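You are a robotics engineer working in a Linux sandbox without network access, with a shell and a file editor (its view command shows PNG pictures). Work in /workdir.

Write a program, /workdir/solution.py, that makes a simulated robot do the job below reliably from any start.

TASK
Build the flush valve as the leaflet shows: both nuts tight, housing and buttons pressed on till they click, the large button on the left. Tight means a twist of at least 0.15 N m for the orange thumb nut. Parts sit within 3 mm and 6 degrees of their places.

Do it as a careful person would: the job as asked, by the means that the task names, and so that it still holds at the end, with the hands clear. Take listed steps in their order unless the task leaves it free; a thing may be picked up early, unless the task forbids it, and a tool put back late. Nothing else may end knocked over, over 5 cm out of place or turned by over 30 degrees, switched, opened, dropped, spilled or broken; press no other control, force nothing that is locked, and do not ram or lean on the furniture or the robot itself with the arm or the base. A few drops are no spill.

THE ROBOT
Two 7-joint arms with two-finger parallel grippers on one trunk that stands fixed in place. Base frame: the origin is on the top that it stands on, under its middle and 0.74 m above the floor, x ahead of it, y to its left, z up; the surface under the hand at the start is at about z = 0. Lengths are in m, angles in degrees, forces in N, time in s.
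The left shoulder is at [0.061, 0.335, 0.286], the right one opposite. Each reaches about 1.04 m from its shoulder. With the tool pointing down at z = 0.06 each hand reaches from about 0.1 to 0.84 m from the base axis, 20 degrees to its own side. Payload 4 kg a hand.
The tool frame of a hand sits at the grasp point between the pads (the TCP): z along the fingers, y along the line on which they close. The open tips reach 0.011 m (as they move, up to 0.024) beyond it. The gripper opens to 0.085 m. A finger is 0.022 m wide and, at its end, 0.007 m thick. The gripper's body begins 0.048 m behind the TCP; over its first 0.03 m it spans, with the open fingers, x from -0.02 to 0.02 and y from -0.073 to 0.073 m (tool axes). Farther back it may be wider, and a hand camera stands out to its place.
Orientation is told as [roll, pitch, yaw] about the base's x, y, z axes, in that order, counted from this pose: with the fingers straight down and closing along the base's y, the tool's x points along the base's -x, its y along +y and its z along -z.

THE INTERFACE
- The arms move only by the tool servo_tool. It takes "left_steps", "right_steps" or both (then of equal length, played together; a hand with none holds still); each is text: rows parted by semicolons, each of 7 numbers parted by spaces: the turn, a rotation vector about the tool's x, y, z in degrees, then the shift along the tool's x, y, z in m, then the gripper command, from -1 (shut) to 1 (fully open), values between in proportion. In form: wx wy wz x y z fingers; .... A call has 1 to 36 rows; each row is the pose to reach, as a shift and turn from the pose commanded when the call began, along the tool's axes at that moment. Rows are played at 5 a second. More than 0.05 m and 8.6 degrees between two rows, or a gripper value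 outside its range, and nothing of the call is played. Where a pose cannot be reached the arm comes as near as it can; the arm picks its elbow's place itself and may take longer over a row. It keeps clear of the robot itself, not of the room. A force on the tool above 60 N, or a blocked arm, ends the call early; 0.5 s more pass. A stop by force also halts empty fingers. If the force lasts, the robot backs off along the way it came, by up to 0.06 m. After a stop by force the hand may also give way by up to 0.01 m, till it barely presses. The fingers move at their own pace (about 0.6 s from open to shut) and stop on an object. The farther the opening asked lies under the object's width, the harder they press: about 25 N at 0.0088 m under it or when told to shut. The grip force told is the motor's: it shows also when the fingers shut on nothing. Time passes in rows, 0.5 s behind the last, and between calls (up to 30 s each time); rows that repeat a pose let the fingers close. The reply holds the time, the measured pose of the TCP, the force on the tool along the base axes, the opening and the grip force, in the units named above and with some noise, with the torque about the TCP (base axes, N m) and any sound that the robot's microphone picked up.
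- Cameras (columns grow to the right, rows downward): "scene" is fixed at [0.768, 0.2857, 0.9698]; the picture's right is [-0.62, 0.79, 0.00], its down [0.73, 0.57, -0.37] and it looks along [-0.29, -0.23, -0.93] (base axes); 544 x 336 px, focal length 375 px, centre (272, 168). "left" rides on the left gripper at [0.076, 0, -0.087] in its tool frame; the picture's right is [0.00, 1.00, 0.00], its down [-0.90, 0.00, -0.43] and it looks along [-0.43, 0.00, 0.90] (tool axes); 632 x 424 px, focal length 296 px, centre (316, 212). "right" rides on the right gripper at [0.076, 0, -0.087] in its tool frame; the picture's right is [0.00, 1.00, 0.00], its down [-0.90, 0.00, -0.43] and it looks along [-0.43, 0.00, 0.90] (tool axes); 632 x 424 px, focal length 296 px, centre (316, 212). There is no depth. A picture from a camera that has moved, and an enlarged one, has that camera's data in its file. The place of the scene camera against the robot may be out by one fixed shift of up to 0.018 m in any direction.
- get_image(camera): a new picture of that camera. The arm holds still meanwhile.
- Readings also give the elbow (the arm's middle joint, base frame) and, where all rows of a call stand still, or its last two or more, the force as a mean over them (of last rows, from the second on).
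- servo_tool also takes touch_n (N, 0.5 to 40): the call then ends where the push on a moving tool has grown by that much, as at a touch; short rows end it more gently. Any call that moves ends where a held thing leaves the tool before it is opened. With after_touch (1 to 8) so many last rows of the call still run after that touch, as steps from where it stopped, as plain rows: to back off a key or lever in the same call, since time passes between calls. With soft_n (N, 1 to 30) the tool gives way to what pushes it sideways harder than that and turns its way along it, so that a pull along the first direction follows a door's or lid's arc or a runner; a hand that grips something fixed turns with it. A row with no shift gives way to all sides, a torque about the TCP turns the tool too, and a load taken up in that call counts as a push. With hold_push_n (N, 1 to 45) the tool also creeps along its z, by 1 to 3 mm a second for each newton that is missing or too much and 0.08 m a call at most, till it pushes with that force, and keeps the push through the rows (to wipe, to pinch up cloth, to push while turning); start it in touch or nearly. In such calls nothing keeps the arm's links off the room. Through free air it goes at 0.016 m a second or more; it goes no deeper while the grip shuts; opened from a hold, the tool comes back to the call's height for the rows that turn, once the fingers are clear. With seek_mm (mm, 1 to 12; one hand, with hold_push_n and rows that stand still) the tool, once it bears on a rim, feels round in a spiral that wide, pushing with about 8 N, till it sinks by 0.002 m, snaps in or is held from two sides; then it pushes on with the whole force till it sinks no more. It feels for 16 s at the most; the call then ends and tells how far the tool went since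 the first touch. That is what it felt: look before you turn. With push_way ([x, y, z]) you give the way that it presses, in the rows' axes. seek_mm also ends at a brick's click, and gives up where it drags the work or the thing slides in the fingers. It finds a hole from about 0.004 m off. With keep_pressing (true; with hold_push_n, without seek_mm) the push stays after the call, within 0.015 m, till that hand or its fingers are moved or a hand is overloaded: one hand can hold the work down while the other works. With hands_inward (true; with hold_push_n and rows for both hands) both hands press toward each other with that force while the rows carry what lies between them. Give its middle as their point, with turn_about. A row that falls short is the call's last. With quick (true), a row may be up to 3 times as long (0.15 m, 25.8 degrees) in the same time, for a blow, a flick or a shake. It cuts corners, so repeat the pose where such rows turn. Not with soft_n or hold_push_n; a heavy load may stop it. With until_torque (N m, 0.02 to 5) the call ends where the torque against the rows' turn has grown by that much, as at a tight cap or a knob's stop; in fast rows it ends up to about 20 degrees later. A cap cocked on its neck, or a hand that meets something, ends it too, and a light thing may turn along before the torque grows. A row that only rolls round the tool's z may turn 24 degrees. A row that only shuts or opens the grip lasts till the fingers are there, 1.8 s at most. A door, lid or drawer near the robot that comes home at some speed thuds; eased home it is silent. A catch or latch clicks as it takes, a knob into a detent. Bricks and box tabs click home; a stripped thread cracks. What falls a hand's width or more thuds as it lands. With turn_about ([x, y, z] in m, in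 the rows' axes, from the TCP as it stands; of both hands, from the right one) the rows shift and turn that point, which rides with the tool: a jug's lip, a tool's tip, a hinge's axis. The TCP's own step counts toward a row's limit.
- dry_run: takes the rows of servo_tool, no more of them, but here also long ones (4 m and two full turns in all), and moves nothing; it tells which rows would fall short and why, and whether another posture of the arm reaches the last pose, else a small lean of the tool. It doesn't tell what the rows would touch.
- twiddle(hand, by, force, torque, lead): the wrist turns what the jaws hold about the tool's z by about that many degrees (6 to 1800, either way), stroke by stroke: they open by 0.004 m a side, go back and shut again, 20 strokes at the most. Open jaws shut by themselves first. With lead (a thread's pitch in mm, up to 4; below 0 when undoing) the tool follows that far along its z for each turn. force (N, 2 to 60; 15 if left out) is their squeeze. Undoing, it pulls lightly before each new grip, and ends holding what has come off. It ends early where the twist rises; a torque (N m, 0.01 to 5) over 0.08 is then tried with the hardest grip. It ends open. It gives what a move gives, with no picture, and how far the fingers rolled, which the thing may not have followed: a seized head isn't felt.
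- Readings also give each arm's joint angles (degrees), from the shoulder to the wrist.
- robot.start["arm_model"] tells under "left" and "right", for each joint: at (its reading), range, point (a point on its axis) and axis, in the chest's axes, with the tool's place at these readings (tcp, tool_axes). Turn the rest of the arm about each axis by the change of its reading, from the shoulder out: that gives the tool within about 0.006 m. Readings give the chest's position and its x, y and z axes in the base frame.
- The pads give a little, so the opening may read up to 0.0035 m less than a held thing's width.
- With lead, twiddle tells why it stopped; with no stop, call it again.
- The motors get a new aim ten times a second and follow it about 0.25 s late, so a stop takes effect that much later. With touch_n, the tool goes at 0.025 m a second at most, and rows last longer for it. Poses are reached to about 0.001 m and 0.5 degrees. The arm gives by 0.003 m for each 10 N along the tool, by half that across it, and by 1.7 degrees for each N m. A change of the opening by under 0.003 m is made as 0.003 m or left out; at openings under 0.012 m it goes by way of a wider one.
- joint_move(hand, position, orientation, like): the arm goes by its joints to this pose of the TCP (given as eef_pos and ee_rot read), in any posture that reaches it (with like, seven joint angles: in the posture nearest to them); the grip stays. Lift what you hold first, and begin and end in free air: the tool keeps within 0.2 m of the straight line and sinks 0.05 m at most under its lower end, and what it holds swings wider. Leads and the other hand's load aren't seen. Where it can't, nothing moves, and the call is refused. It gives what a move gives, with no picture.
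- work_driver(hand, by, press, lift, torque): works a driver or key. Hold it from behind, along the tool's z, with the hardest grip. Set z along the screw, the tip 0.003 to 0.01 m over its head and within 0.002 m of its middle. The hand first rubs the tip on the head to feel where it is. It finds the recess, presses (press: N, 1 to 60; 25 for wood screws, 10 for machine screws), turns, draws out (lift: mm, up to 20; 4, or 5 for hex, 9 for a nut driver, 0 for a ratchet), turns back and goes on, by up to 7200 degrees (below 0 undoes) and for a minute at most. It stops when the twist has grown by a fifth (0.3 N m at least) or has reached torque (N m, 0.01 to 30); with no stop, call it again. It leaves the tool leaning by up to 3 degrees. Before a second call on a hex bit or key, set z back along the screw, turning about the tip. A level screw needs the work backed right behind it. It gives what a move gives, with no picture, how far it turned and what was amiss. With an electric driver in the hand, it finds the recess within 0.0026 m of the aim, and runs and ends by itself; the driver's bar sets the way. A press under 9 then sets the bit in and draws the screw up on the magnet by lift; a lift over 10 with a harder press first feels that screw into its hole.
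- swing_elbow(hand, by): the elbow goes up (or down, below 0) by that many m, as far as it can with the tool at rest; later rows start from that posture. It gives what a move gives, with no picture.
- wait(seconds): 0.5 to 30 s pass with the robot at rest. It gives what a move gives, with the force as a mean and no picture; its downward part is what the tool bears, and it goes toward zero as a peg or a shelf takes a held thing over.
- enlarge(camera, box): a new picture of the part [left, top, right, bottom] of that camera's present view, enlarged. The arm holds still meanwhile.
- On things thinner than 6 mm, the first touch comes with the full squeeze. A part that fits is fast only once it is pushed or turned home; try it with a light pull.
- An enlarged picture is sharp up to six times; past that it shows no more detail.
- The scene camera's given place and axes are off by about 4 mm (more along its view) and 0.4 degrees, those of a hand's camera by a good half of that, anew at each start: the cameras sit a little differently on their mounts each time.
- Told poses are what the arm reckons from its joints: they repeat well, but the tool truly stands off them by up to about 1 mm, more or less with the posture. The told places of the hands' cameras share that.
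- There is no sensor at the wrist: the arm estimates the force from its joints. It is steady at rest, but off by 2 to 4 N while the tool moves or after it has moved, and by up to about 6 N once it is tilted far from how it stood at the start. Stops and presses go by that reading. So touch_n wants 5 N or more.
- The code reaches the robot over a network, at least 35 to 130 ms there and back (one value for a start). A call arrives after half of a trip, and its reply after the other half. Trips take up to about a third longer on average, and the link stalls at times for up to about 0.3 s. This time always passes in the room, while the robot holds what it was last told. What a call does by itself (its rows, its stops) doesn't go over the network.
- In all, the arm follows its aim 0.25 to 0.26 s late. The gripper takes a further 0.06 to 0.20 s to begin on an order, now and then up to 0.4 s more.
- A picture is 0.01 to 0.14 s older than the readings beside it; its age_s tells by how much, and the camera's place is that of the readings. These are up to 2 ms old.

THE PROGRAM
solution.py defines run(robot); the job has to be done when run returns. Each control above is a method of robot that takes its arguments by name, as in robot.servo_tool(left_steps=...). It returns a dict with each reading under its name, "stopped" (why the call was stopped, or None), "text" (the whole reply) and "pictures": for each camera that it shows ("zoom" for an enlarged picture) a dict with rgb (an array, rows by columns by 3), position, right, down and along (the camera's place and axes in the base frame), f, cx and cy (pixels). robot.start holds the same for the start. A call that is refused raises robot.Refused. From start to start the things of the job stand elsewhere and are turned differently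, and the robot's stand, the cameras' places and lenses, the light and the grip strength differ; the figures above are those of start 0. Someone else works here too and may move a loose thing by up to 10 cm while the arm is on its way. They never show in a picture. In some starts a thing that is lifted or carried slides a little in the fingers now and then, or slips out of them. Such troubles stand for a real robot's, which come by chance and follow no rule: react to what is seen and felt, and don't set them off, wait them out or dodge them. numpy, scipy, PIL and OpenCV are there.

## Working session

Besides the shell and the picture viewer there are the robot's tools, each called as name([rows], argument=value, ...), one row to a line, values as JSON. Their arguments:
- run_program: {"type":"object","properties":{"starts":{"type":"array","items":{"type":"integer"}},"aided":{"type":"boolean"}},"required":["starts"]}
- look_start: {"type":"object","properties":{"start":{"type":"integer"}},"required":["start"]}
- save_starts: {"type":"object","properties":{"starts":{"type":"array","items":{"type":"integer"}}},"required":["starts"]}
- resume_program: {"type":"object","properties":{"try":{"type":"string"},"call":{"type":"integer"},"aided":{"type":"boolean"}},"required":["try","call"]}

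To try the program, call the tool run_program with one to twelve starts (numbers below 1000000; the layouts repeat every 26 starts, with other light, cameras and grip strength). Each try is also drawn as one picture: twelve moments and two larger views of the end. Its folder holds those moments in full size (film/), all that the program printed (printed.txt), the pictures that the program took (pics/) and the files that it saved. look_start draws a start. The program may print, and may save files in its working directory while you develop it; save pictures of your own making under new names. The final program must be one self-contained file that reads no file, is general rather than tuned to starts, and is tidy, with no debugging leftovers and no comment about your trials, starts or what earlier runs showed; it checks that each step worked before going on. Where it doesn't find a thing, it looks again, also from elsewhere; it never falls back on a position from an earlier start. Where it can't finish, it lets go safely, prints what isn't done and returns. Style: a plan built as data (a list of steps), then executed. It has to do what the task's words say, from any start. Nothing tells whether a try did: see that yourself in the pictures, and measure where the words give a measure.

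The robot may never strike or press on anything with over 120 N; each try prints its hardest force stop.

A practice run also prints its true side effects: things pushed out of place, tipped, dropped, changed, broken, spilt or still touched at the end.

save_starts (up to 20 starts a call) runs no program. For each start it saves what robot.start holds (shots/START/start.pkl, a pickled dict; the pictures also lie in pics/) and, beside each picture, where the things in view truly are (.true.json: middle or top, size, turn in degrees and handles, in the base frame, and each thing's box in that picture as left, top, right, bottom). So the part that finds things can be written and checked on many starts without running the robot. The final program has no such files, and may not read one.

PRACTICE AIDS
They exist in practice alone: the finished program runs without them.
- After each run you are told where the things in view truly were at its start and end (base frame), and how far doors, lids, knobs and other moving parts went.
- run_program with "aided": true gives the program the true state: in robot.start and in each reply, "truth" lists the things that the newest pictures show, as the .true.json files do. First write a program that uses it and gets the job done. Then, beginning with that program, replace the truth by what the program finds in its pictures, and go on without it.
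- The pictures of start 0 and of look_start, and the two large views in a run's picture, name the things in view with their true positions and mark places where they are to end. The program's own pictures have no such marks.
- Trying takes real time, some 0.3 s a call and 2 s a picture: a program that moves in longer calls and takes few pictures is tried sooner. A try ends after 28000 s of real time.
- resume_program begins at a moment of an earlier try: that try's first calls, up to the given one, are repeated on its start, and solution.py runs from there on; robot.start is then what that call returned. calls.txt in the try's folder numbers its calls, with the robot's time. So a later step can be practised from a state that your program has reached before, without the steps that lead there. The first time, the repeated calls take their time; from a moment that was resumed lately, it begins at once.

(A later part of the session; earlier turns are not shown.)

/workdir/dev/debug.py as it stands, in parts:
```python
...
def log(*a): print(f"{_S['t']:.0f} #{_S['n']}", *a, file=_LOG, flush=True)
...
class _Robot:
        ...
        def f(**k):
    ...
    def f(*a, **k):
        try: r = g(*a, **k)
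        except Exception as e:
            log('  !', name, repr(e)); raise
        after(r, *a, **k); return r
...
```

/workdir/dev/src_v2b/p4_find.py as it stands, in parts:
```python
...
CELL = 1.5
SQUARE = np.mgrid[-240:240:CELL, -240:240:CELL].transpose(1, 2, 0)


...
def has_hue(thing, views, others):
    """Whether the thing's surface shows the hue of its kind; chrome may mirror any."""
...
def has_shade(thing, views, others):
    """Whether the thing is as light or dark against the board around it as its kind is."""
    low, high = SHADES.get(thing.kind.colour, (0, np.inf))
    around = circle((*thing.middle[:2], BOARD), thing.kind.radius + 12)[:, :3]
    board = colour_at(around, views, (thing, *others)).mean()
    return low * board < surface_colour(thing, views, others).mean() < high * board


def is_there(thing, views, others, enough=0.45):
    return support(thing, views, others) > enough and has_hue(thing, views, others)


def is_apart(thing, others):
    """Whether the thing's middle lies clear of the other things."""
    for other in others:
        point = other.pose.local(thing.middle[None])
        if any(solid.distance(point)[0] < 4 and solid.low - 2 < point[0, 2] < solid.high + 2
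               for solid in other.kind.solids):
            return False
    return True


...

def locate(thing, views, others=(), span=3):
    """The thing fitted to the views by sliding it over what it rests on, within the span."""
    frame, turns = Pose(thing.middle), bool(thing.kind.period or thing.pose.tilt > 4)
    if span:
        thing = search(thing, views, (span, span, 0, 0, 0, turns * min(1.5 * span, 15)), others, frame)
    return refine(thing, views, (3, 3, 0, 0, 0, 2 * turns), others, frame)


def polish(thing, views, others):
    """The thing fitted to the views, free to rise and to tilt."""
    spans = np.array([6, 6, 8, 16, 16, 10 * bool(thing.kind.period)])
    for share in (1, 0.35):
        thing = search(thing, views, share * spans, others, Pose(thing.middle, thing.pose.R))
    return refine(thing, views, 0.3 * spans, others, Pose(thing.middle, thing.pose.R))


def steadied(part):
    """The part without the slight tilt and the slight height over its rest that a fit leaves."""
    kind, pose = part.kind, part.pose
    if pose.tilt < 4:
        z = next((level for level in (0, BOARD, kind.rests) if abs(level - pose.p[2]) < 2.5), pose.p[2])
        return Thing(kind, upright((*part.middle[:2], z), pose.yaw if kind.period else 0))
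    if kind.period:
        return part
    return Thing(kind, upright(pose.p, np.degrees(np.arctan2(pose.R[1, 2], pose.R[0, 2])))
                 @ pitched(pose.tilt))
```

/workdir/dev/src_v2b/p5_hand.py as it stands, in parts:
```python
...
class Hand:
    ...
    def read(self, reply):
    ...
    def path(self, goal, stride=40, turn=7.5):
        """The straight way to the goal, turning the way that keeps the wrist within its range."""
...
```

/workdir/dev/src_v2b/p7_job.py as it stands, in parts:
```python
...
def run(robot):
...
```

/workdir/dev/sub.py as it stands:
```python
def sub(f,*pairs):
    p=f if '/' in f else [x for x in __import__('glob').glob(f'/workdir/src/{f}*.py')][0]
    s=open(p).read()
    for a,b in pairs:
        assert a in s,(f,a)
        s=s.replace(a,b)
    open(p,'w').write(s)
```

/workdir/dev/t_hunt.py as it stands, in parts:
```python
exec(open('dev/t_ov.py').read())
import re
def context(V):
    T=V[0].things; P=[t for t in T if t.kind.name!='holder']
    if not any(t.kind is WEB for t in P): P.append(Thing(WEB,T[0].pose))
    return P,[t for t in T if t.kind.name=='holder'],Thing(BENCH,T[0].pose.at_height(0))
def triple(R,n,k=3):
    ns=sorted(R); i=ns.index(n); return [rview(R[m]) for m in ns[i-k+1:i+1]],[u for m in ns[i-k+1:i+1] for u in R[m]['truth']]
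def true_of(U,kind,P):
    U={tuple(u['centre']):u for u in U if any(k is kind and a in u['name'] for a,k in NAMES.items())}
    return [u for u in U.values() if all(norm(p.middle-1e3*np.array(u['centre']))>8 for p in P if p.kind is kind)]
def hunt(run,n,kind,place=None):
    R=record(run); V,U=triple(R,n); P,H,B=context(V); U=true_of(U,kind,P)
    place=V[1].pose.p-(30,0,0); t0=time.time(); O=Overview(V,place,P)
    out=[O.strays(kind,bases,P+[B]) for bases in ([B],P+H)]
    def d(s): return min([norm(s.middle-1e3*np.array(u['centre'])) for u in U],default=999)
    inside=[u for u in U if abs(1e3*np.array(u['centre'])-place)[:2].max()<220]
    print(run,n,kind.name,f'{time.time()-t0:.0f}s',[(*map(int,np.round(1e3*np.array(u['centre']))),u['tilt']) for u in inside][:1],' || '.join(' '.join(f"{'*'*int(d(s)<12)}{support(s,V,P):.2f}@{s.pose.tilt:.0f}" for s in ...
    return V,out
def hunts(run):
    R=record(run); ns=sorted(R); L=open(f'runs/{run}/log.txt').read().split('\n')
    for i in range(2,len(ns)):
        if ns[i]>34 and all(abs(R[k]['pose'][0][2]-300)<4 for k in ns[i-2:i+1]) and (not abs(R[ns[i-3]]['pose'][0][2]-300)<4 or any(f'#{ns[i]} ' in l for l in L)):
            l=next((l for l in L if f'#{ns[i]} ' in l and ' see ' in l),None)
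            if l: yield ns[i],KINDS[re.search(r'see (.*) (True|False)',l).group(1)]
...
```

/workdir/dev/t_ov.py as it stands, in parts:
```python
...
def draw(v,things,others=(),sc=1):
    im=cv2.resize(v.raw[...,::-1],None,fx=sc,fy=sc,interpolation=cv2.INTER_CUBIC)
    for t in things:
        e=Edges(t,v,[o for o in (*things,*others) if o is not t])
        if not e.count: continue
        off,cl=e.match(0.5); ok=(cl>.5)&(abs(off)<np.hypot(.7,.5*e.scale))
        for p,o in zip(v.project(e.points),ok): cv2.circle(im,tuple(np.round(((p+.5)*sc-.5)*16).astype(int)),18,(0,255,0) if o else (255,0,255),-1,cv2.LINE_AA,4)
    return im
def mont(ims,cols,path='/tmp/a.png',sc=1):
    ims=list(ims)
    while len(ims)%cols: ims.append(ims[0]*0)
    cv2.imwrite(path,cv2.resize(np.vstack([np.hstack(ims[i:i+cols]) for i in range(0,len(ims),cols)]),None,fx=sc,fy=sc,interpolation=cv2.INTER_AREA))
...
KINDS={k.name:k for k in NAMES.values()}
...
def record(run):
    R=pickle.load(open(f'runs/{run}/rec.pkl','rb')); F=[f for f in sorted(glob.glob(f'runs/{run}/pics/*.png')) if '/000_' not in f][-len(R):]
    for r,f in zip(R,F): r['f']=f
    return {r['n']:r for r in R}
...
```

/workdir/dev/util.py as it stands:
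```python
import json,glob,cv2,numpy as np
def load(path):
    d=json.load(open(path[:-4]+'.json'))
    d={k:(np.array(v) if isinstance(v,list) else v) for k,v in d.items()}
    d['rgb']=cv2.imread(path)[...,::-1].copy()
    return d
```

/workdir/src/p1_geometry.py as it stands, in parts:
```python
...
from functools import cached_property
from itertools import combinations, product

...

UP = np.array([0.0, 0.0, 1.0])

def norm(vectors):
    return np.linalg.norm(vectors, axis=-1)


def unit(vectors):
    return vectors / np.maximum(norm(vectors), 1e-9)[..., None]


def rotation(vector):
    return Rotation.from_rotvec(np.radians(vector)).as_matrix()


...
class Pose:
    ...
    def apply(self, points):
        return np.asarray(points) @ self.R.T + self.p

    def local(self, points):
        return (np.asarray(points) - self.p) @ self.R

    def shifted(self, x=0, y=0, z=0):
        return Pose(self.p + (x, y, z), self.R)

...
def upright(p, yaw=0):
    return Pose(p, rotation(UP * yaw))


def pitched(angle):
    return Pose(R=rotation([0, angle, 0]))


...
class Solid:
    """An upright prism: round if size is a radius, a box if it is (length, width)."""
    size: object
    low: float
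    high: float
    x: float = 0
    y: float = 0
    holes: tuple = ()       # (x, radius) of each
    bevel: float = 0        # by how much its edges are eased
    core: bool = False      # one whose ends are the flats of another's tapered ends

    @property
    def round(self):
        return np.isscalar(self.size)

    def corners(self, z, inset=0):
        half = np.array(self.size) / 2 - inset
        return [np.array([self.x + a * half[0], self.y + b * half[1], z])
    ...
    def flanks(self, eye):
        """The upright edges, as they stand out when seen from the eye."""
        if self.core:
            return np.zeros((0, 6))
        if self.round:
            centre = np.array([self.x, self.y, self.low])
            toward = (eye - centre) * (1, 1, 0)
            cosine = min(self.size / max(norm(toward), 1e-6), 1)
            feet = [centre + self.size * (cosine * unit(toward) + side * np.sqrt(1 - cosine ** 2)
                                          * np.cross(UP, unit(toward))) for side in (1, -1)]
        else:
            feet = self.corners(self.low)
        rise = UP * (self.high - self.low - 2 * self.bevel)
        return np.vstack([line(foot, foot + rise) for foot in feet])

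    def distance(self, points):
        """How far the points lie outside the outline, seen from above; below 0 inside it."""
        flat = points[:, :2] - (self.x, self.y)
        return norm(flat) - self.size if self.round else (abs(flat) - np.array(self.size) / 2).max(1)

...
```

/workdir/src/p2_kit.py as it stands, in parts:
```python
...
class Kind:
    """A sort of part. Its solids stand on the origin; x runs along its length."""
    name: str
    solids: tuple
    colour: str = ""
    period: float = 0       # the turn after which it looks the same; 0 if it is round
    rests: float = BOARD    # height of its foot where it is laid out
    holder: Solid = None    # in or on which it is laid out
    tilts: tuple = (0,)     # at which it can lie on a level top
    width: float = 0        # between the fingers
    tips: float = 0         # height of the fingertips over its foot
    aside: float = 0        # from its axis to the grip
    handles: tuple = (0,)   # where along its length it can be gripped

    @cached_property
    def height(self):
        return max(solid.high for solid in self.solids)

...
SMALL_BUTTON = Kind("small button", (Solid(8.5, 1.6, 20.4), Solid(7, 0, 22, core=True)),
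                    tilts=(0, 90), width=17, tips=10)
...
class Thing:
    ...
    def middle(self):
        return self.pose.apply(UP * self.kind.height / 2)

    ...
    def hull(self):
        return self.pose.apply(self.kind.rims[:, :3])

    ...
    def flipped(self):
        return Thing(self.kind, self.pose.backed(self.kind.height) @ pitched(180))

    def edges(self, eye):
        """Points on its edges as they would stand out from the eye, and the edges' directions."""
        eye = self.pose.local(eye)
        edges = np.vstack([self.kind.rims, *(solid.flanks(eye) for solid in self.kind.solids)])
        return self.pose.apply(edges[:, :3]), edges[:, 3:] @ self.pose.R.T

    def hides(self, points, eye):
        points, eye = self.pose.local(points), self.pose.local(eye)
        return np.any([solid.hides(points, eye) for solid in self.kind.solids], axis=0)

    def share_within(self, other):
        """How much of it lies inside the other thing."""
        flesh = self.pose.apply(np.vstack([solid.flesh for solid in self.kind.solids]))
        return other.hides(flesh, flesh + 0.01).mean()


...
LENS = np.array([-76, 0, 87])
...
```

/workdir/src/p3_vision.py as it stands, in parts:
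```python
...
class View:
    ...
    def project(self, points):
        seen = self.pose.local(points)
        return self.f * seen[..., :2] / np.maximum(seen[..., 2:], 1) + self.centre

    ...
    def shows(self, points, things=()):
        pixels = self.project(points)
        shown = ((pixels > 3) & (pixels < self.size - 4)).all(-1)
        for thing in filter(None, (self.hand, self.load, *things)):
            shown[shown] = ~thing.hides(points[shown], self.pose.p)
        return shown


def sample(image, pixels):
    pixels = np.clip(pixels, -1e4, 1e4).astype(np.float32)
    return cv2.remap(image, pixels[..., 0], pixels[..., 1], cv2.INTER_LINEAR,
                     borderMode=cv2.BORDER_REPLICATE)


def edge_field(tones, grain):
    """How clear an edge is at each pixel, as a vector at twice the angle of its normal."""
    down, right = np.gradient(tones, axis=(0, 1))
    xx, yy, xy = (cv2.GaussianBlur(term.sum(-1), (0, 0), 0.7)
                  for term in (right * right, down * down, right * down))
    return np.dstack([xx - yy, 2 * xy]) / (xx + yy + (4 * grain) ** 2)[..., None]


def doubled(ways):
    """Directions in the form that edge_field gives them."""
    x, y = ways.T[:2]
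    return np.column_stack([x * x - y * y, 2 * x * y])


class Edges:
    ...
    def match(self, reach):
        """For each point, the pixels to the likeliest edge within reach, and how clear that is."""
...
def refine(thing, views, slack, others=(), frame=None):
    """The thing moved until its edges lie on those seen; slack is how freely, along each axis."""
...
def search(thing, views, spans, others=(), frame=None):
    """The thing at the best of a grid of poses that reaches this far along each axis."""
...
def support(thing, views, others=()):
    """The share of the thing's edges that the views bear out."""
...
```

View /tmp/a.png

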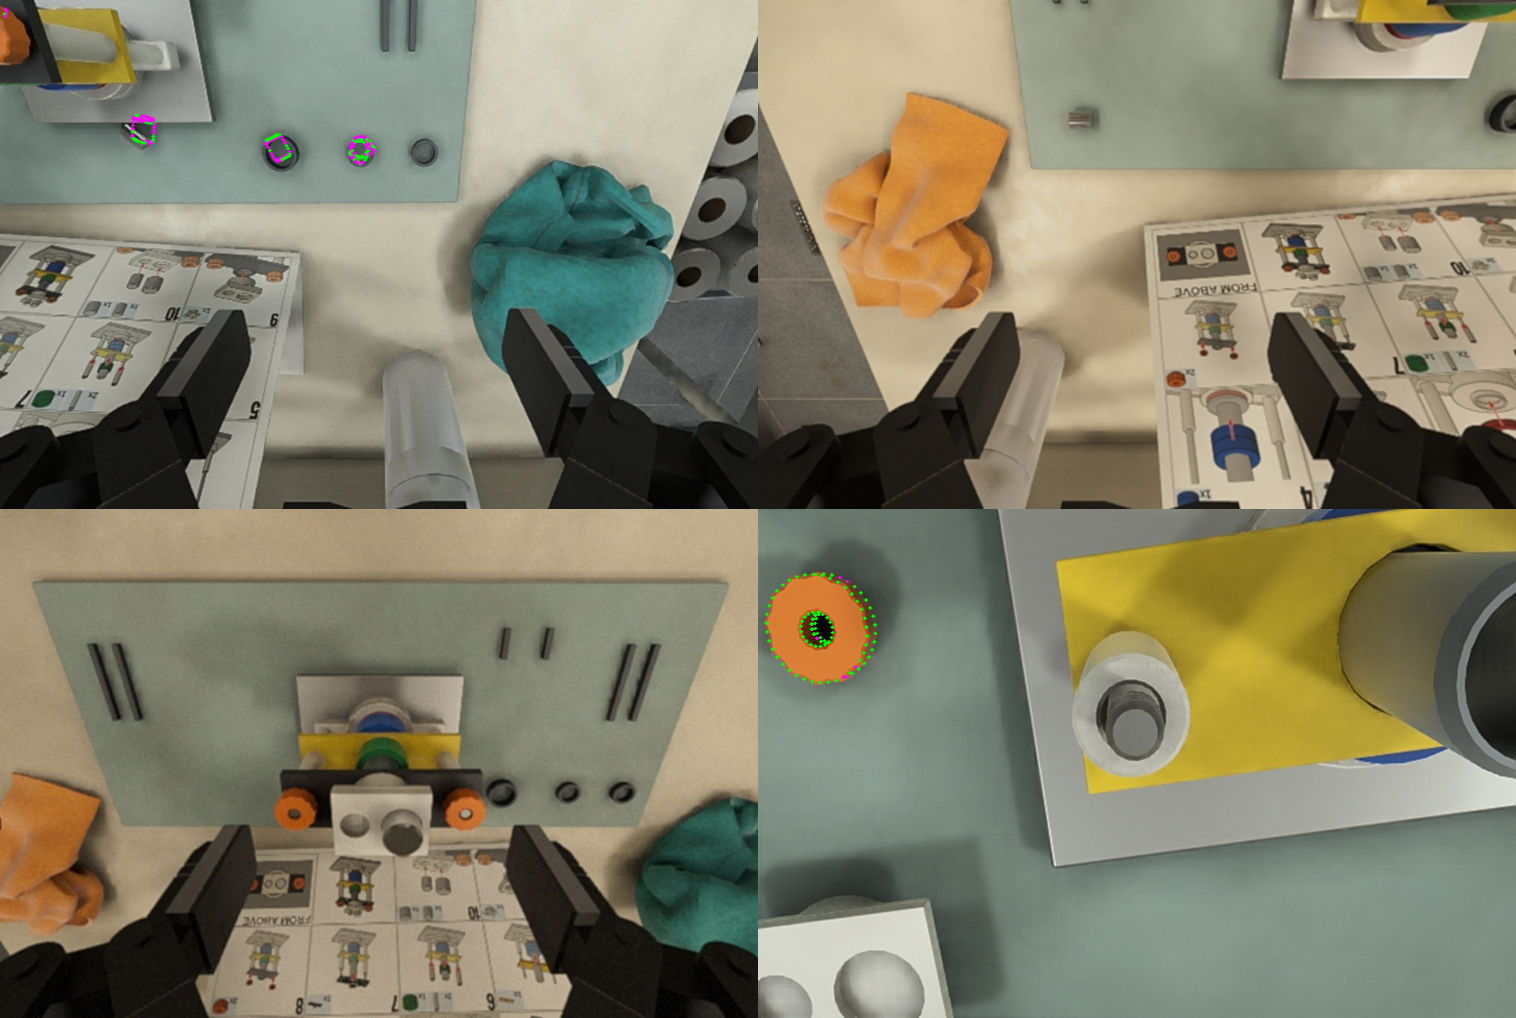

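```bash
cd /workdir; cat > /tmp/e.py <<'E'
import sys,re; sys.path.insert(0,'dev')
from sub import sub
s=open('src/p2_kit.py').read()
s=s.replace("    tilts: tuple = (0,)     # at which it can lie on a level top\n","")
s=re.sub(r"tilts=\([^)]*\), ","",s)
open('src/p2_kit.py','w').write(s)
s=open('src/p4_find.py').read()
a=s.index('def is_apart'); b=s.index('def locate')
new='''def is_apart(thing, others, overlap=0.15):
    return all(max(thing.share_within(other), other.share_within(thing)) < overlap for other in others)


def attitudes(kind, tilt):
    """A part with this tilt, turned in every way, as it rests on the origin."""
    span = 360 if tilt % 180 else min(kind.period, 90)
    for spin in np.arange(0, kind.period or 1, 90):
        thing = Thing(kind, pitched(tilt) @ upright(ORIGIN, spin))
        pose = thing.pose.shifted(*-thing.middle[:2], -thing.bottom if tilt else 0)
        for yaw in np.arange(0, span or 1, 200 / norm(Thing(kind, pose).hull[:, :2]).max()):
            yield Thing(kind, upright(ORIGIN, yaw) @ pose)


class Overview:
    """What several views show of the square around a point, beside the things that are known."""

    def __init__(self, views, centre, known=(), reach=240):
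        self.views, self.known, self.spectra = views, known, {}
        self.grid = centre[:2] + np.mgrid[-reach:reach:CELL, -reach:reach:CELL].transpose(1, 2, 0)
        self.shape = self.grid.shape[:2]

    def spectrum(self, height):
        """Of the edges that the views agree on at about this height, seen from above."""
        height = 2 * round(height / 2)
        if height not in self.spectra:
            points = np.dstack([self.grid, np.full(self.shape, height)])
            total, weight = 0, 0.3
            for view in self.views:
                shown = np.float32(view.shows(points[2::4, 2::4] + 3 * UP, self.known))
                free = cv2.resize(cv2.erode(shown, np.ones((3, 3))), self.shape)[..., None]
                total += free * edge_field(sample(view.tones, view.project(points)), 1.5 * view.grain)
                weight += free
            field = cv2.GaussianBlur(total / weight, (0, 0), 0.6)
            self.spectra[height] = fft2(np.complex64(field @ (1, 1j)))
        return self.spectra[height]

    def stencils(self, thing):
        """The spectra of the thing's level edges as seen from above, for its chief heights."""
        eye = thing.middle + 200 * UP
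        points, ways = thing.edges(eye)
        shown = ~thing.hides(points, eye) & (abs(ways[:, 2]) < 0.8)
        points, ways = points[shown], unit(ways[shown, :2])
        layers = np.rint(points[:, 2] / 6)
        for layer in sorted(set(layers), key=lambda layer: -(layers == layer).sum())[:3]:
            own, stencil = layers == layer, np.zeros(self.shape, np.complex64)
            np.add.at(stencil, tuple(np.rint(points[own, :2].T / CELL).astype(int)),
                      doubled(ways[own]) @ (1, -1j) / len(points))
            yield points[own, 2].mean(), fft2(stencil).conj()

    def tops(self, things):
        """For each height at which one of the things has a level top, where that lies."""
        points, tops = np.pad(self.grid.reshape(-1, 2), ((0, 0), (0, 1))), {}
        for thing in things:
            for solid in thing.kind.solids[:2]:
                over = solid.distance(thing.pose.local(points)).reshape(self.shape) < 0
                level = round(thing.pose.p[2] + solid.high)
                tops[level] = tops.get(level, False) | over
        return {level: over for level, over in tops.items() if over.any()}

    def guesses(self, kind, tops, tilt=0, count=30):
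        """The things of this kind and tilt, resting on one of these tops, that match best."""
        things = list(attitudes(kind, tilt))
        best, choice = np.zeros(self.shape), np.zeros(self.grid.shape, int)
        for k, thing in enumerate(things):
            layers = list(self.stencils(thing))
            for level, over in tops.items():
                score = over * ifft2(sum(self.spectrum(level + z) * stencil for z, stencil in layers)).real
                choice[score > best] = k, level
                best = np.maximum(best, score)
        peaks = np.argwhere((best >= cv2.dilate(best, np.ones((13, 13)))) & (best > 0.01))
        for i, j in peaks[np.argsort(-best[tuple(peaks.T)])[:count]]:
            k, level = choice[i, j]
            yield Thing(kind, things[k].pose.shifted(*self.grid[i, j], level))

    def likely(self, kind, tops, others, overlap, tilt=0):
        """The few best guesses that stand apart from the other things and have the right colour."""
        return islice((locate(thing, self.views, others) for thing in self.guesses(kind, tops, tilt)
                       if has_hue(thing, self.views, others) and has_shade(thing, self.views, others)
                       and is_apart(thing, others, overlap)), 4)

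    def ranked(self, things, others, enough):
        """Those of the things that the views bear out: the best first, and none twice."""
        ranked = []
        for thing in sorted(things, key=lambda thing: -support(thing, self.views, others)):
            if is_apart(thing, ranked) and is_there(thing, self.views, others, enough):
                ranked.append(thing)
        return ranked

    def standing(self, kind, area=True, others=()):
        """The matches for a part that stands in this area as it was laid out."""
        return self.ranked(self.likely(kind, {kind.rests: area}, others, 0.1), others, 0.27)

    def strays(self, kind, bases, tilt_step):
        """The matches for a part that may lie in any way on one of the bases, or lean there."""
        tops, tilts = self.tops(bases), range(0, 91 if kind.reversible else 181, tilt_step)
        return self.ranked([thing for tilt in tilts for thing in self.likely(kind, tops, self.known, 0.45, tilt)],
                           self.known, 0.2)


'''
s=s[:a]+new+s[b:]
s=s.replace("SQUARE = np.mgrid[-240:240:CELL, -240:240:CELL].transpose(1, 2, 0)\n","")
s=s.replace('''def steadied(part):''','''def best_fit(guesses, views, others):
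    """The fit near any of the guesses that the views bear out best, with its score."""
    first, kind = guesses[0], guesses[0].kind
    plain = refine(search(first, views, (3, 3, 4, 0, 0, 0), others), views,
                   (2, 2, 3, 1, 1, 2 * bool(kind.period)), others)
    fits = [plain, *(polish(guess, views, others) for guess in guesses)]
    return max(((support(fit, views, others) + 0.08 * (fit is plain), fit) for fit in fits
                if has_hue(fit, views, others) and is_apart(fit, others)),
               key=lambda pair: pair[0], default=(0, None))


def steadied(part):''')
open('src/p4_find.py','w').write(s)
sub('p1',("import combinations, product","import islice, product"),("UP = np.array([0.0, 0.0, 1.0])","ORIGIN, UP = np.zeros(3), np.array([0.0, 0.0, 1.0])"))
E
python3 /tmp/e.py; grep -n "combinations" src/*; sed -n 50,80p src/p2_kit.py
python3 - <<'E'
import re
s=open('/workdir/dev/t_hunt.py').read()
s=s.replace("O=Overview(V,place,P)","O=Overview(V,place,P+H+[B])").replace("O.strays(kind,bases,P+[B])","O.strays(kind,bases,45)")
s=s.replace("if ns[i]>34 and all(","if ns[i]>34 and all('zoom' not in R[k]['f'] for k in ns[i-2:i+1]) and all(")
open('/workdir/dev/t_hunt.py','w').write(s)
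E
ls runs/029_start78/pics | head -12
```

```text
            width=12.5, tips=2.5, aside=19.5)
TUBE = Kind("overflow tube", (
    Solid(14.5, 21, 143.5), Solid(12.7, 135, 149, holes=((0, 11.5),), core=True),
    Solid(25.8, 17, 21, bevel=0.3), Solid(12.5, 0, 17, bevel=0.3),
), "grey", holder=Solid(17.5, 0, 15), width=29, tips=115)
BLUE_FLOAT = Kind("large float", (ring(27, 15.25, 0, 30, 0.3),), "blue", width=54, tips=11)
GREEN_FLOAT = Kind("small float", (ring(22, 15.25, 0, 24, 0.3),), "green", width=44, tips=6)
BRIDGE_PLATE = Solid((136, 44), 0, 8, holes=((-STUD, 4.8), (0, 15.3), (STUD, 4.8)))
RAILS = Solid((80, 30), 0, 8)
GUIDE_BRIDGE = Kind("guide bridge", (BRIDGE_PLATE,), "yellow", period=180, rests=BOARD + 8,
                    holder=RAILS, width=44, tips=-5, handles=(0, 30, -30))
TOP_BRIDGE = Kind("top bridge", (BRIDGE_PLATE, ring(19, 15.4, 8, 24, 0.3)), "black", period=180,
                  rests=BOARD + 8, holder=RAILS, width=44, tips=-5,
                  handles=(0, 30, -30))
SLEEVE = Kind("spacer sleeve", (ring(9, 4.6, 0, 60, 0.3),), "white", holder=Solid(13.5, 0, 14),
              width=18, tips=36)
NUT = Kind("thumb nut", (ring(12.95, 3.95, 4, 16, 0.1), ring(8, 3.95, 0, 4, 0.1)), "orange",
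           width=27, tips=3)
HOUSING = Kind("button housing", (
    Solid((60, 46), 18, 28, holes=((LARGE_HOLE, 12.7), (SMALL_HOLE, 9.2))), Solid(22, 0, 18),
), "white", period=360, width=46, tips=10)
LARGE_BUTTON = Kind("large button", (Solid(12, 1.6, 20.4), Solid(10.5, 0, 22, core=True)),
                    width=24, tips=10)
SMALL_BUTTON = Kind("small button", (Solid(8.5, 1.6, 20.4), Solid(7, 0, 22, core=True)),
                    width=17, tips=10)


@dataclass(eq=False)
class Thing:
    kind: Kind
    pose: Pose
000_left.json
000_left.png
000_right.json
000_right.png
000_scene.json
000_scene.png
008_left.json
008_left.png
011_zoom.json
011_zoom.png
013_zoom.json
013_zoom.png
```

```bash
cd /workdir; cat > dev/t_close.py <<'E'
exec(open('dev/t_hunt.py').read().split("if __name__")[0])
def closes(run):
    L=open(f'runs/{run}/log.txt').read().split('\n')
    for i,l in enumerate(L):
        m=re.match(r'\d+ #(\d+)   examine ([a-z ]+?) (at|NONE)',l)
        if m and not ('inspect' in L[i+1] and 'DONE' in L[i+2]): yield int(m[1]),KINDS[m[2]]
def close(run,n,kind,R=None,show=False):
    R=R or record(run); V,U=triple(R,n); P,H,B=context(V); U=true_of(U,kind,P)
    aim=V[1].hand.pose.apply(LENS+(20,0,0)); t0=time.time()
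    S=Overview(V,aim,P+H+[B],120).strays(kind,P+H+[B],30)
    G=[g for s in S[:2] for g in (s,s.flipped())[:2-kind.reversible]]
    sc,fit=best_fit(G,V,P+[B]) if G else (0,None)
    near=[u for u in U if norm((1e3*np.array(u['centre'])-aim)[:2])<50]
    err=min([norm(fit.middle-1e3*np.array(u['centre'])) for u in U],default=999) if fit else 999
    print(run[-2:],n,kind.name,f'{time.time()-t0:.0f}s',[(*map(int,np.round(1e3*np.array(u['centre']))),u['tilt']) for u in near][:1],' '.join(f'{support(s,V,P):.2f}@{s.pose.tilt:.0f}' for s in S[:3]),f'-> {sc:.2f}',fit and f'{fit.middle.round()} @{fit.pose.tilt:.0f} err {err:.1f}',flush=True)
    return V,fit,S
if __name__=='__main__':
    for a in sys.argv[1:]:
        if ',' in a: r,n,k=a.split(','); close(r,int(n),KINDS[k])
        else:
            R=record(a)
            for n,k in list(closes(a))[:14]: close(a,n,k,R)
E
export OMP_NUM_THREADS=1; (python3 dev/t_close.py 029_start76 029_start77 029_start78 029_start85 > /tmp/h1.txt 2>&1 & python3 dev/t_close.py 029_start79 029_start80 029_start81 029_start83 029_start84 > /tmp/h2.txt 2>&1; wait); cat /tmp/h1.txt /tmp/h2.txt
```

```text
Still running in the background as job /tmp/bash_jobs.1000/fe87e7523035 (pid 8179).
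```

```bash
cat /tmp/h1.txt /tmp/h2.txt
```

```text
76 110 large float 10s [] 0.24@0 -> 0.72 [ 447. -140.   32.] @18 err 1.5
76 122 large float 9s [(447, -140, 33, 19)] 0.44@30 -> 0.82 [ 447. -140.   34.] @19 err 1.2
76 236 spacer sleeve 12s [(371, -125, 18, 90)] 0.82@90 0.28@0 0.20@0 -> 0.92 [ 372. -125.   18.] @91 err 0.6
76 262 spacer sleeve 8s [(461, -210, 18, 90)] 0.86@90 0.34@90 0.33@90 -> 0.92 [ 461. -210.   18.] @90 err 0.5
76 304 spacer sleeve 8s [(551, -335, 40, 180)] 0.73@0 0.39@90 0.22@60 -> 0.86 [ 551. -335.   41.] @1 err 0.7
76 383 top bridge 32s [(504, 240, 30, 0)] 0.79@0 0.26@150 -> 0.86 [504. 240.  30.] @1 err 0.5
76 552 small button 6s [(375, 251, 21, 0)] 0.70@0 0.31@90 0.31@0 -> 0.78 [375. 251.  21.] @0 err 0.4
76 571 small button 8s [] 0.48@0 0.33@60 0.28@30 -> 0.00 None
76 587 small button 10s [] 0.53@0 0.37@60 0.28@30 -> 0.00 None
76 604 small button 8s [] 0.50@0 0.33@90 0.32@60 -> 0.00 None
76 621 small button 10s [] 0.53@0 0.43@90 0.33@60 -> 0.00 None
76 638 small button 10s [] 0.46@0 0.30@30 0.28@60 -> 0.42 [476. -58. 237.] @11 err 224.0
76 644 small button 8s [] 0.50@0 0.31@30 0.30@30 -> 0.00 None
76 661 small button 10s [] 0.50@0 0.33@60 0.28@30 -> 0.00 None
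77 146 guide bridge 19s [(511, -161, 23, 7)] 0.44@0 0.21@60 0.21@90 -> 1.01 [ 511. -160.   23.] @7 err 0.9
77 159 guide bridge 14s [(483, -200, 14, 0)] 0.84@0 -> 1.04 [ 483. -199.   14.] @0 err 1.1
77 171 guide bridge 15s [(483, -200, 14, 0)] 0.83@0 0.31@60 -> 0.90 [ 483. -199.   14.] @0 err 1.1
77 218 spacer sleeve 7s [(379, -274, 41, 37)] 0.36@30 0.33@30 0.32@90 -> 0.91 [ 380. -274.   42.] @37 err 1.4
77 230 spacer sleeve 10s [(379, -274, 41, 37)] 0.39@30 0.29@90 0.29@30 -> 0.92 [ 380. -273.   42.] @37 err 1.3
77 350 top bridge 37s [(509, 203, 26, 12)] 0.46@0 0.25@90 0.24@90 -> 0.76 [510. 203.  26.] @11 err 0.9
77 400 thumb nut 12s [] 0.82@180 -> 0.90 [466. 110.  18.] @179 err 1.0
77 406 thumb nut 14s [(465, 110, 18, 180)] 0.80@180 0.36@0 -> 0.91 [466. 110.  17.] @179 err 1.7
77 418 thumb nut 14s [(465, 110, 18, 180)] 0.83@180 0.40@0 -> 0.92 [466. 110.  17.] @180 err 1.2
77 446 thumb nut 9s [(580, 190, 24, 90)] 0.66@90 0.46@180 -> 0.82 [580. 190.  23.] @90 err 1.2
77 472 thumb nut 11s [(552, 164, 24, 90)] 0.79@90 0.30@150 -> 0.85 [552. 164.  21.] @91 err 2.7
77 501 thumb nut 9s [(632, 174, 8, 180)] 0.80@180 -> 0.91 [632. 174.   7.] @180 err 0.6
77 529 thumb nut 9s [(581, 189, 23, 90)] 0.82@90 0.40@150 -> 0.91 [581. 189.  22.] @90 err 0.9
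77 555 thumb nut 11s [(552, 165, 24, 90)] 0.81@90 0.36@150 -> 0.89 [552. 165.  22.] @90 err 2.0
78 290 thumb nut 4s []  -> 0.00 None
78 296 thumb nut 11s [(446, 227, 18, 180)] 0.64@0 0.51@30 -> 0.67 [471. 200.  21.] @16 err 37.0
78 308 thumb nut 4s [(446, 227, 18, 180)]  -> 0.00 None
78 339 thumb nut 8s [(585, 214, 24, 90)] 0.44@180 -> 0.00 None
78 378 thumb nut 12s [(580, 215, 18, 0)] 0.77@0 -> 0.89 [474. 201.  16.] @0 err 106.9
78 465 button housing 23s [] 0.22@0 -> 0.39 [494. 137.  28.] @1 err 94.2
78 477 button housing 23s [(400, 138, 33, 29)] 0.25@30 -> 0.00 None
78 483 button housing 19s [] 0.48@60 -> 0.38 [501. 130.  39.] @121 err 101.4
78 489 button housing 27s [] 0.44@30 0.41@30 0.40@180 -> 0.00 None
78 501 button housing 32s [(400, 138, 33, 29)] 0.29@120 -> 0.76 [404. 213.  43.] @78 err 76.1
78 529 button housing 25s [(460, 241, 24, 0)] 0.64@0 0.28@90 0.24@120 -> 0.95 [379. 215.  23.] @0 err 84.8
78 610 small button 11s [] 0.39@30 0.38@0 0.33@90 -> 0.46 [394. 161.  29.] @30 err 172.4
78 622 small button 9s [] 0.42@30 0.34@90 0.28@60 -> 0.54 [458. 228.  27.] @20 err 263.8
78 628 small button 3s []  -> 0.00 None
85 110 large float 9s [(461, -180, 25, 0)] 0.92@0 -> 0.99 [ 461. -180.   25.] @1 err 0.4
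85 188 spacer sleeve 9s [(375, -260, 40, 0)] 0.88@0 0.31@90 0.28@60 -> 0.98 [ 375. -261.   40.] @1 err 0.7
79 259 top bridge 37s [(507, 239, 30, 0)] 0.76@0 0.24@120 0.19@60 -> 0.83 [506. 238.  30.] @1 err 1.4
79 405 large button 6s [(375, 192, 21, 0)] 0.71@0 0.32@30 0.32@60 -> 0.78 [374. 192.  21.] @1 err 1.0
79 447 small button 8s [(375, 251, 21, 0)] 0.69@0 0.44@0 0.33@90 -> 0.77 [375. 250.  21.] @1 err 1.1
79 460 small button 7s [] 0.63@0 0.56@0 0.35@60 -> 0.72 [340. 204.  20.] @1 err 1.7
79 472 small button 4s [(340, 205, 21, 0)] 0.71@0 0.22@90 0.24@60 -> 0.79 [340. 204.  21.] @1 err 1.1
79 491 small button 7s [] 0.50@30 0.38@30 0.33@60 -> 0.34 [465. -81. 197.] @29 err 197.5
79 503 small button 8s [] 0.35@90 0.34@60 0.24@60 -> 0.43 [503. -45.  28.] @91 err 999.0
79 509 small button 10s [] 0.40@30 0.31@90 0.24@60 -> 0.37 [502. -41.  29.] @113 err 999.0
79 521 small button 12s [(392, -40, 18, 90)] 0.76@0 0.41@60 0.36@90 -> 0.79 [462. -17. 205.] @0 err 200.6
79 528 small button 12s [] 0.39@30 0.30@30 0.29@90 -> 0.52 [ 377. -257.   27.] @25 err 217.6
79 534 small button 11s [] 0.33@90 0.27@30 0.26@90 -> 0.44 [503. -43.  28.] @91 err 999.0
79 546 small button 6s [] 0.22@90 0.21@60 0.20@60 -> 0.35 [681. -24.   3.] @90 err 999.0
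79 560 small button 11s [] 0.49@90 0.41@30 0.34@90 -> 0.55 [390. -37.  18.] @91 err 3.7
79 566 small button 10s [] 0.33@90 0.33@90 0.29@30 -> 0.37 [461.  39.  33.] @91 err 999.0
80 286 thumb nut 12s [] 0.73@0 -> 0.82 [443.  74.  18.] @1 err 0.5
80 292 thumb nut 15s [(443, 74, 18, 0)] 0.75@0 0.33@0 -> 0.84 [443.  74.  17.] @1 err 0.8
80 304 thumb nut 13s [(443, 74, 18, 0)] 0.76@0 0.38@150 -> 0.84 [442.  74.  17.] @1 err 1.0
80 316 thumb nut 9s [] 0.75@0 -> 0.80 [443.  74.  20.] @0 err 1.7
80 322 thumb nut 15s [(443, 74, 18, 0)] 0.78@0 0.37@150 -> 0.86 [442.  74.  17.] @0 err 0.9
80 334 thumb nut 12s [] 0.71@0 -> 0.76 [442.  74.  17.] @1 err 1.0
80 340 thumb nut 14s [(443, 74, 18, 0)] 0.75@0 0.41@0 -> 0.87 [442.  74.  19.] @1 err 0.9
80 352 thumb nut 12s [] 0.74@0 -> 0.82 [443.  74.  18.] @1 err 0.5
80 358 thumb nut 14s [(443, 74, 18, 0)] 0.76@0 0.38@0 -> 0.88 [442.  74.  18.] @1 err 0.8
80 370 thumb nut 12s [] 0.73@0 -> 0.81 [443.  74.  18.] @1 err 0.4
80 376 thumb nut 14s [(443, 74, 18, 0)] 0.75@0 0.40@150 -> 0.87 [443.  74.  17.] @2 err 0.9
80 388 thumb nut 10s [] 0.75@0 -> 0.82 [443.  74.  17.] @1 err 1.0
80 394 thumb nut 14s [(443, 74, 18, 0)] 0.76@0 0.40@0 -> 0.86 [442.  74.  18.] @1 err 0.8
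80 406 thumb nut 10s [] 0.72@0 -> 0.81 [443.  74.  20.] @0 err 2.0
81 201 spacer sleeve 11s [(430, -169, 18, 90)] 0.87@90 0.35@90 0.32@60 -> 0.95 [ 430. -169.   19.] @90 err 1.1
81 227 spacer sleeve 10s [(460, -208, 18, 90)] 0.86@90 0.37@90 0.28@90 -> 0.94 [ 461. -208.   19.] @90 err 1.4
81 255 spacer sleeve 11s [(462, -184, 40, 0)] 0.82@0 0.46@90 0.34@90 -> 0.95 [ 462. -184.   40.] @1 err 0.5
81 335 top bridge 41s [(500, 233, 30, 0)] 0.81@0 0.23@90 -> 0.87 [500. 233.  30.] @1 err 0.7
81 509 small button 8s [(375, 251, 21, 0)] 0.70@0 0.39@0 0.30@90 -> 0.79 [375. 251.  20.] @0 err 0.9
81 538 small button 6s [(370, 237, 19, 90)] 0.41@0 0.37@60 0.25@90 -> 0.00 None
81 550 small button 9s [] 0.55@0 0.35@60 0.34@30 -> 0.00 None
81 556 small button 10s [] 0.48@0 0.39@30 0.38@0 -> 0.43 [465. -40. 226.] @37 err 358.6
81 568 small button 7s [(370, 237, 19, 90)] 0.35@60 0.26@0 0.26@90 -> 0.00 None
81 574 small button 7s [] 0.49@90 0.31@90 0.25@90 -> 0.59 [373. 234.  18.] @89 err 4.7
81 580 small button 10s [] 0.41@90 0.34@0 0.30@30 -> 0.37 [473. -11. 213.] @10 err 331.7
81 588 small button 8s [] 0.47@30 0.36@60 0.27@30 -> 0.00 None
81 604 small button 8s [] 0.51@0 0.32@60 0.27@60 -> 0.00 None
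81 610 small button 10s [] 0.48@0 0.33@60 0.33@90 -> 0.00 None
83 52 seal 6s [] 0.45@30 0.23@60 -> 0.81 [ 501. -137.   21.] @17 err 1.5
83 64 seal 9s [(501, -136, 22, 20)] 0.54@30 0.23@60 -> 0.83 [ 502. -136.   22.] @19 err 0.6
83 93 seal 7s [(461, -36, 57, 9)] 0.69@0 -> 0.88 [462. -37.  56.] @2 err 1.3
83 99 seal 8s [(461, -36, 57, 9)] 0.69@0 0.25@60 -> 0.89 [462. -36.  56.] @2 err 0.9
83 165 large float 7s [(458, -181, 25, 0)] 0.72@0 -> 0.90 [ 459. -181.   24.] @0 err 1.6
83 250 spacer sleeve 10s [(397, -209, 40, 0)] 0.75@0 0.26@60 0.25@60 -> 0.80 [ 398. -208.   40.] @0 err 0.9
83 393 thumb nut 11s [] 0.81@180 -> 0.91 [458. 112.  20.] @179 err 2.3
83 399 thumb nut 15s [(457, 113, 18, 180)] 0.80@180 0.38@150 -> 0.90 [458. 113.  19.] @179 err 1.8
83 411 thumb nut 14s [(457, 113, 18, 180)] 0.84@180 0.38@150 -> 0.93 [457. 113.  17.] @180 err 0.8
83 439 thumb nut 13s [(579, 189, 24, 90)] 0.55@90 0.41@90 0.38@150 -> 0.81 [580. 189.  24.] @91 err 0.8
```

```bash
cd /workdir; kill -- -$(cat /tmp/bash_jobs.1000/fe87e7523035/pid) 2>/dev/null; for s in 76 77 78 79 81; do python3 -c "
import pickle,glob
R=pickle.load(open('runs/029_start$s/rec.pkl','rb')); F=sorted(glob.glob('runs/029_start$s/pics/*.png')); print(len(R),len(F),[r['n'] for r in R[:3]+R[-3:]],[f.split('/')[-1] for f in F[3:6]+F[-3:]])"; done
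```

```text
279 282 [5, 7, 9, 809, 812, 815] ['007_left.png', '010_zoom.png', '012_zoom.png', '865_zoom.png', '868_zoom.png', '871_zoom.png']
289 292 [5, 7, 9, 804, 806, 808] ['007_left.png', '009_zoom.png', '012_zoom.png', '861_right.png', '863_right.png', '865_right.png']
377 380 [6, 8, 10, 1000, 1002, 1004] ['008_left.png', '011_zoom.png', '013_zoom.png', '994_zoom.png', '996_zoom.png', '998_zoom.png']
297 300 [5, 7, 9, 773, 775, 777] ['007_left.png', '010_zoom.png', '012_zoom.png', '827_zoom.png', '829_zoom.png', '831_zoom.png']
233 236 [5, 7, 9, 706, 709, 712] ['007_left.png', '010_zoom.png', '012_zoom.png', '761_zoom.png', '764_zoom.png', '767_zoom.png']
```

```bash
cd /workdir; python3 - <<'E'
import sys; sys.path.insert(0,'dev')
from sub import sub
sub('dev/t_ov.py',("F=[f for f in sorted(glob.glob(f'runs/{run}/pics/*.png')) if '/000_' not in f][-len(R):]","F=[f for f in sorted(glob.glob(f'runs/{run}/pics/*.png'),key=lambda f:int(f.split('/')[-1].split('_')[0])) if '/000_' not in f][-len(R):]"))
sub('p4',('''        """Those of the things that the views bear out: the best first, and none twice."""
        ranked = []
        for thing in sorted(things, key=lambda thing: -support(thing, self.views, others)):
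            if is_apart(thing, ranked) and is_there(thing, self.views, others, enough):
                ranked.append(thing)
        return ranked
''','''        """Those of the things that the views bear out, the best first."""
        return sorted((thing for thing in things if is_there(thing, self.views, others, enough)),
                      key=lambda thing: -support(thing, self.views, others))
'''))
sub('p1',('''    core: bool = False ''','''    chrome: bool = False
    core: bool = False '''),
('''            cosine = min(self.size / max(norm(toward), 1e-6), 1)
''','''            cosines = [min(self.size / max(norm(toward), 1e-6), 1)]
            if self.chrome and norm(toward) > 1.5 * abs(eye[2]):
                cosines.append(0.68)    # as it lies, it mirrors the board outside of these lines
'''),
('''            feet = [centre + self.size * (cosine * unit(toward) + side * np.sqrt(1 - cosine ** 2)
                                          * np.cross(UP, unit(toward))) for side in (1, -1)]
''','''            feet = [centre + self.size * rotation(UP * side * np.degrees(np.arccos(cosine))) @ unit(toward)
                    for cosine in cosines for side in (1, -1)]
'''))
sub('p2',("Solid(12, 1.6, 20.4)","Solid(12, 1.6, 20.4, chrome=True)"),("Solid(8.5, 1.6, 20.4)","Solid(8.5, 1.6, 20.4, chrome=True)"))
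s=open('dev/t_close.py').read().replace("for s in S[:2] for g","for s in S[:3] for g"); open('dev/t_close.py','w').write(s)
E
cat > /tmp/t.py <<'E'
exec(open('dev/t_close.py').read().split("if __name__")[0])
ims=[]
for run,n in (('029_start79',521),('029_start81',538),('029_start81',568),('029_start79',560)):
    V,fit,S=close(run,n,SMALL_BUTTON); t=fit or S[0]
    for v in V:
        im=draw(v,[t],(),2); q=np.clip((v.project(t.middle)*2).astype(int),150,np.array(im.shape[1::-1])-150); ims.append(im[q[1]-150:q[1]+150,q[0]-150:q[0]+150])
mont(ims,6,'/tmp/a.png',0.85)
E
OMP_NUM_THREADS=1 python3 /tmp/t.py | cut -c1-400
```

```text
Traceback (most recent call last):
  File "/tmp/t.py", line 1, in <module>
    exec(open('dev/t_close.py').read().split("if __name__")[0])
    ~~~~^^^^^^^^^^^^^^^^^^^^^^^^^^^^^^^^^^^^^^^^^^^^^^^^^^^^^^^
  File "<string>", line 1
    exec(open('dev/t_hunt.py').read().split("
                                            ^
SyntaxError: unterminated string literal (detected at line 1)
```

View /tmp/a.png

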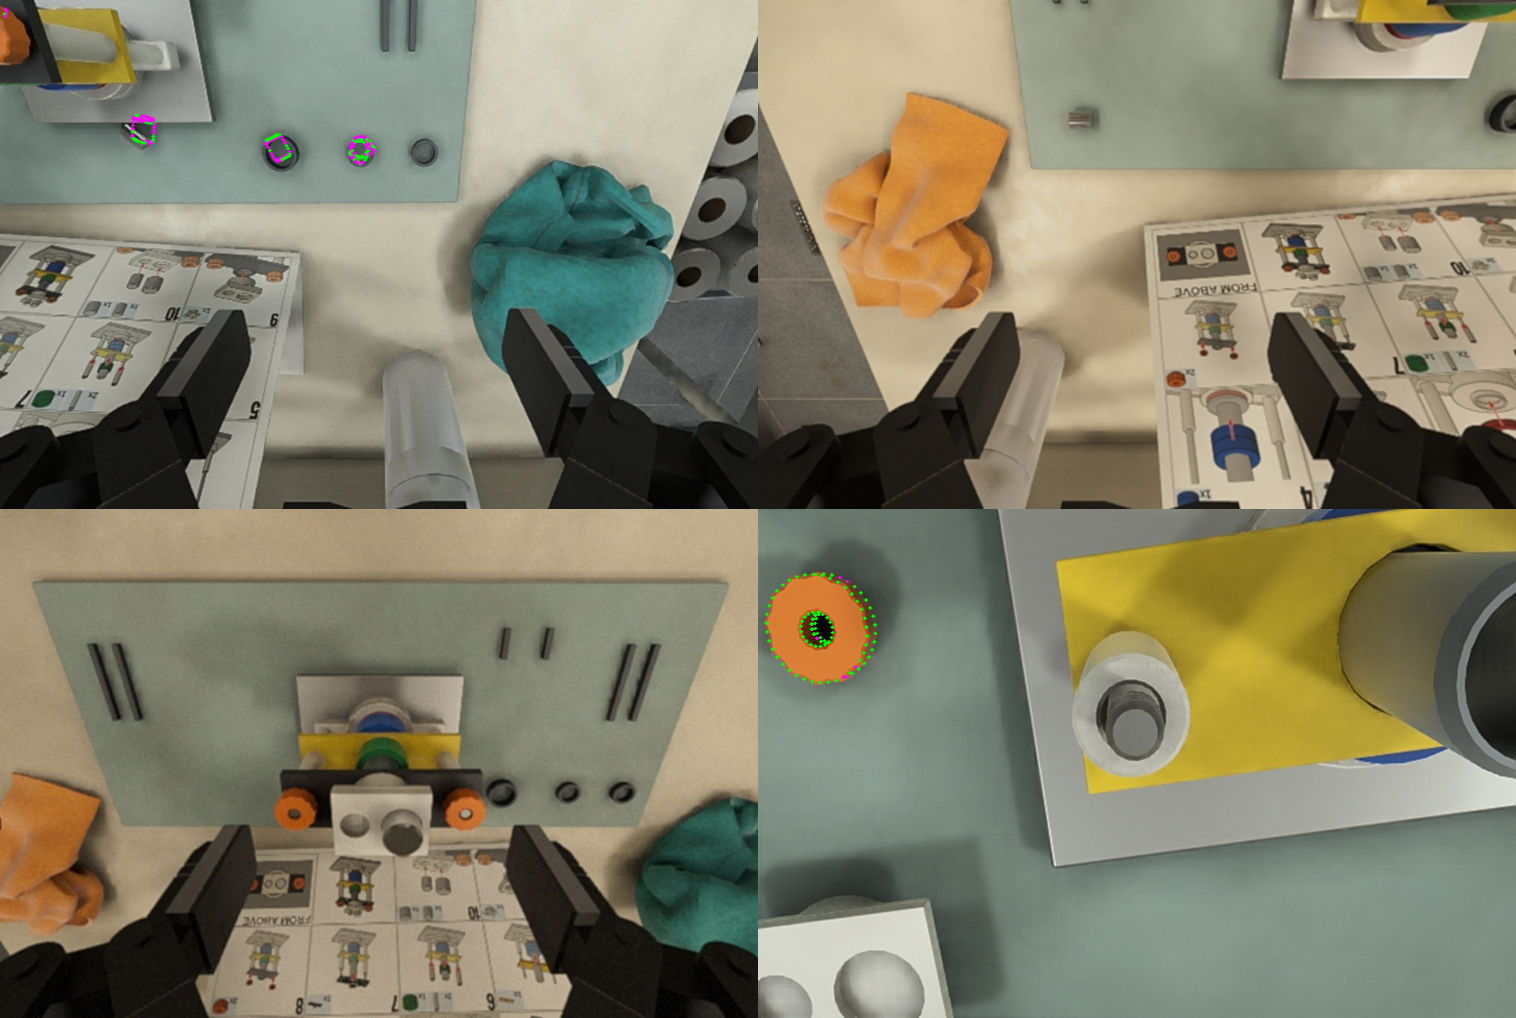

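```bash
cd /workdir; sed -i '1s/.*/exec(open("dev\/t_close.py").read().rsplit("if __name__",1)[0])/' /tmp/t.py; OMP_NUM_THREADS=1 python3 /tmp/t.py | cut -c1-400
```

```text
79 521 small button 10s [(392, -40, 18, 90)] 0.76@0 0.50@90 0.47@30 -> 0.79 [462. -17. 205.] @0 err 200.6
81 538 small button 7s [(370, 237, 19, 90)] 0.48@90 0.41@0 0.34@60 -> 0.65 [370. 237.  18.] @90 err 1.1
81 568 small button 7s [(370, 237, 19, 90)] 0.54@90 0.36@60 0.26@0 -> 0.62 [369. 236.  19.] @90 err 0.9
79 560 small button 11s [] 0.41@30 0.37@0 0.37@90 -> 0.52 [462. -19. 208.] @17 err 203.3
```

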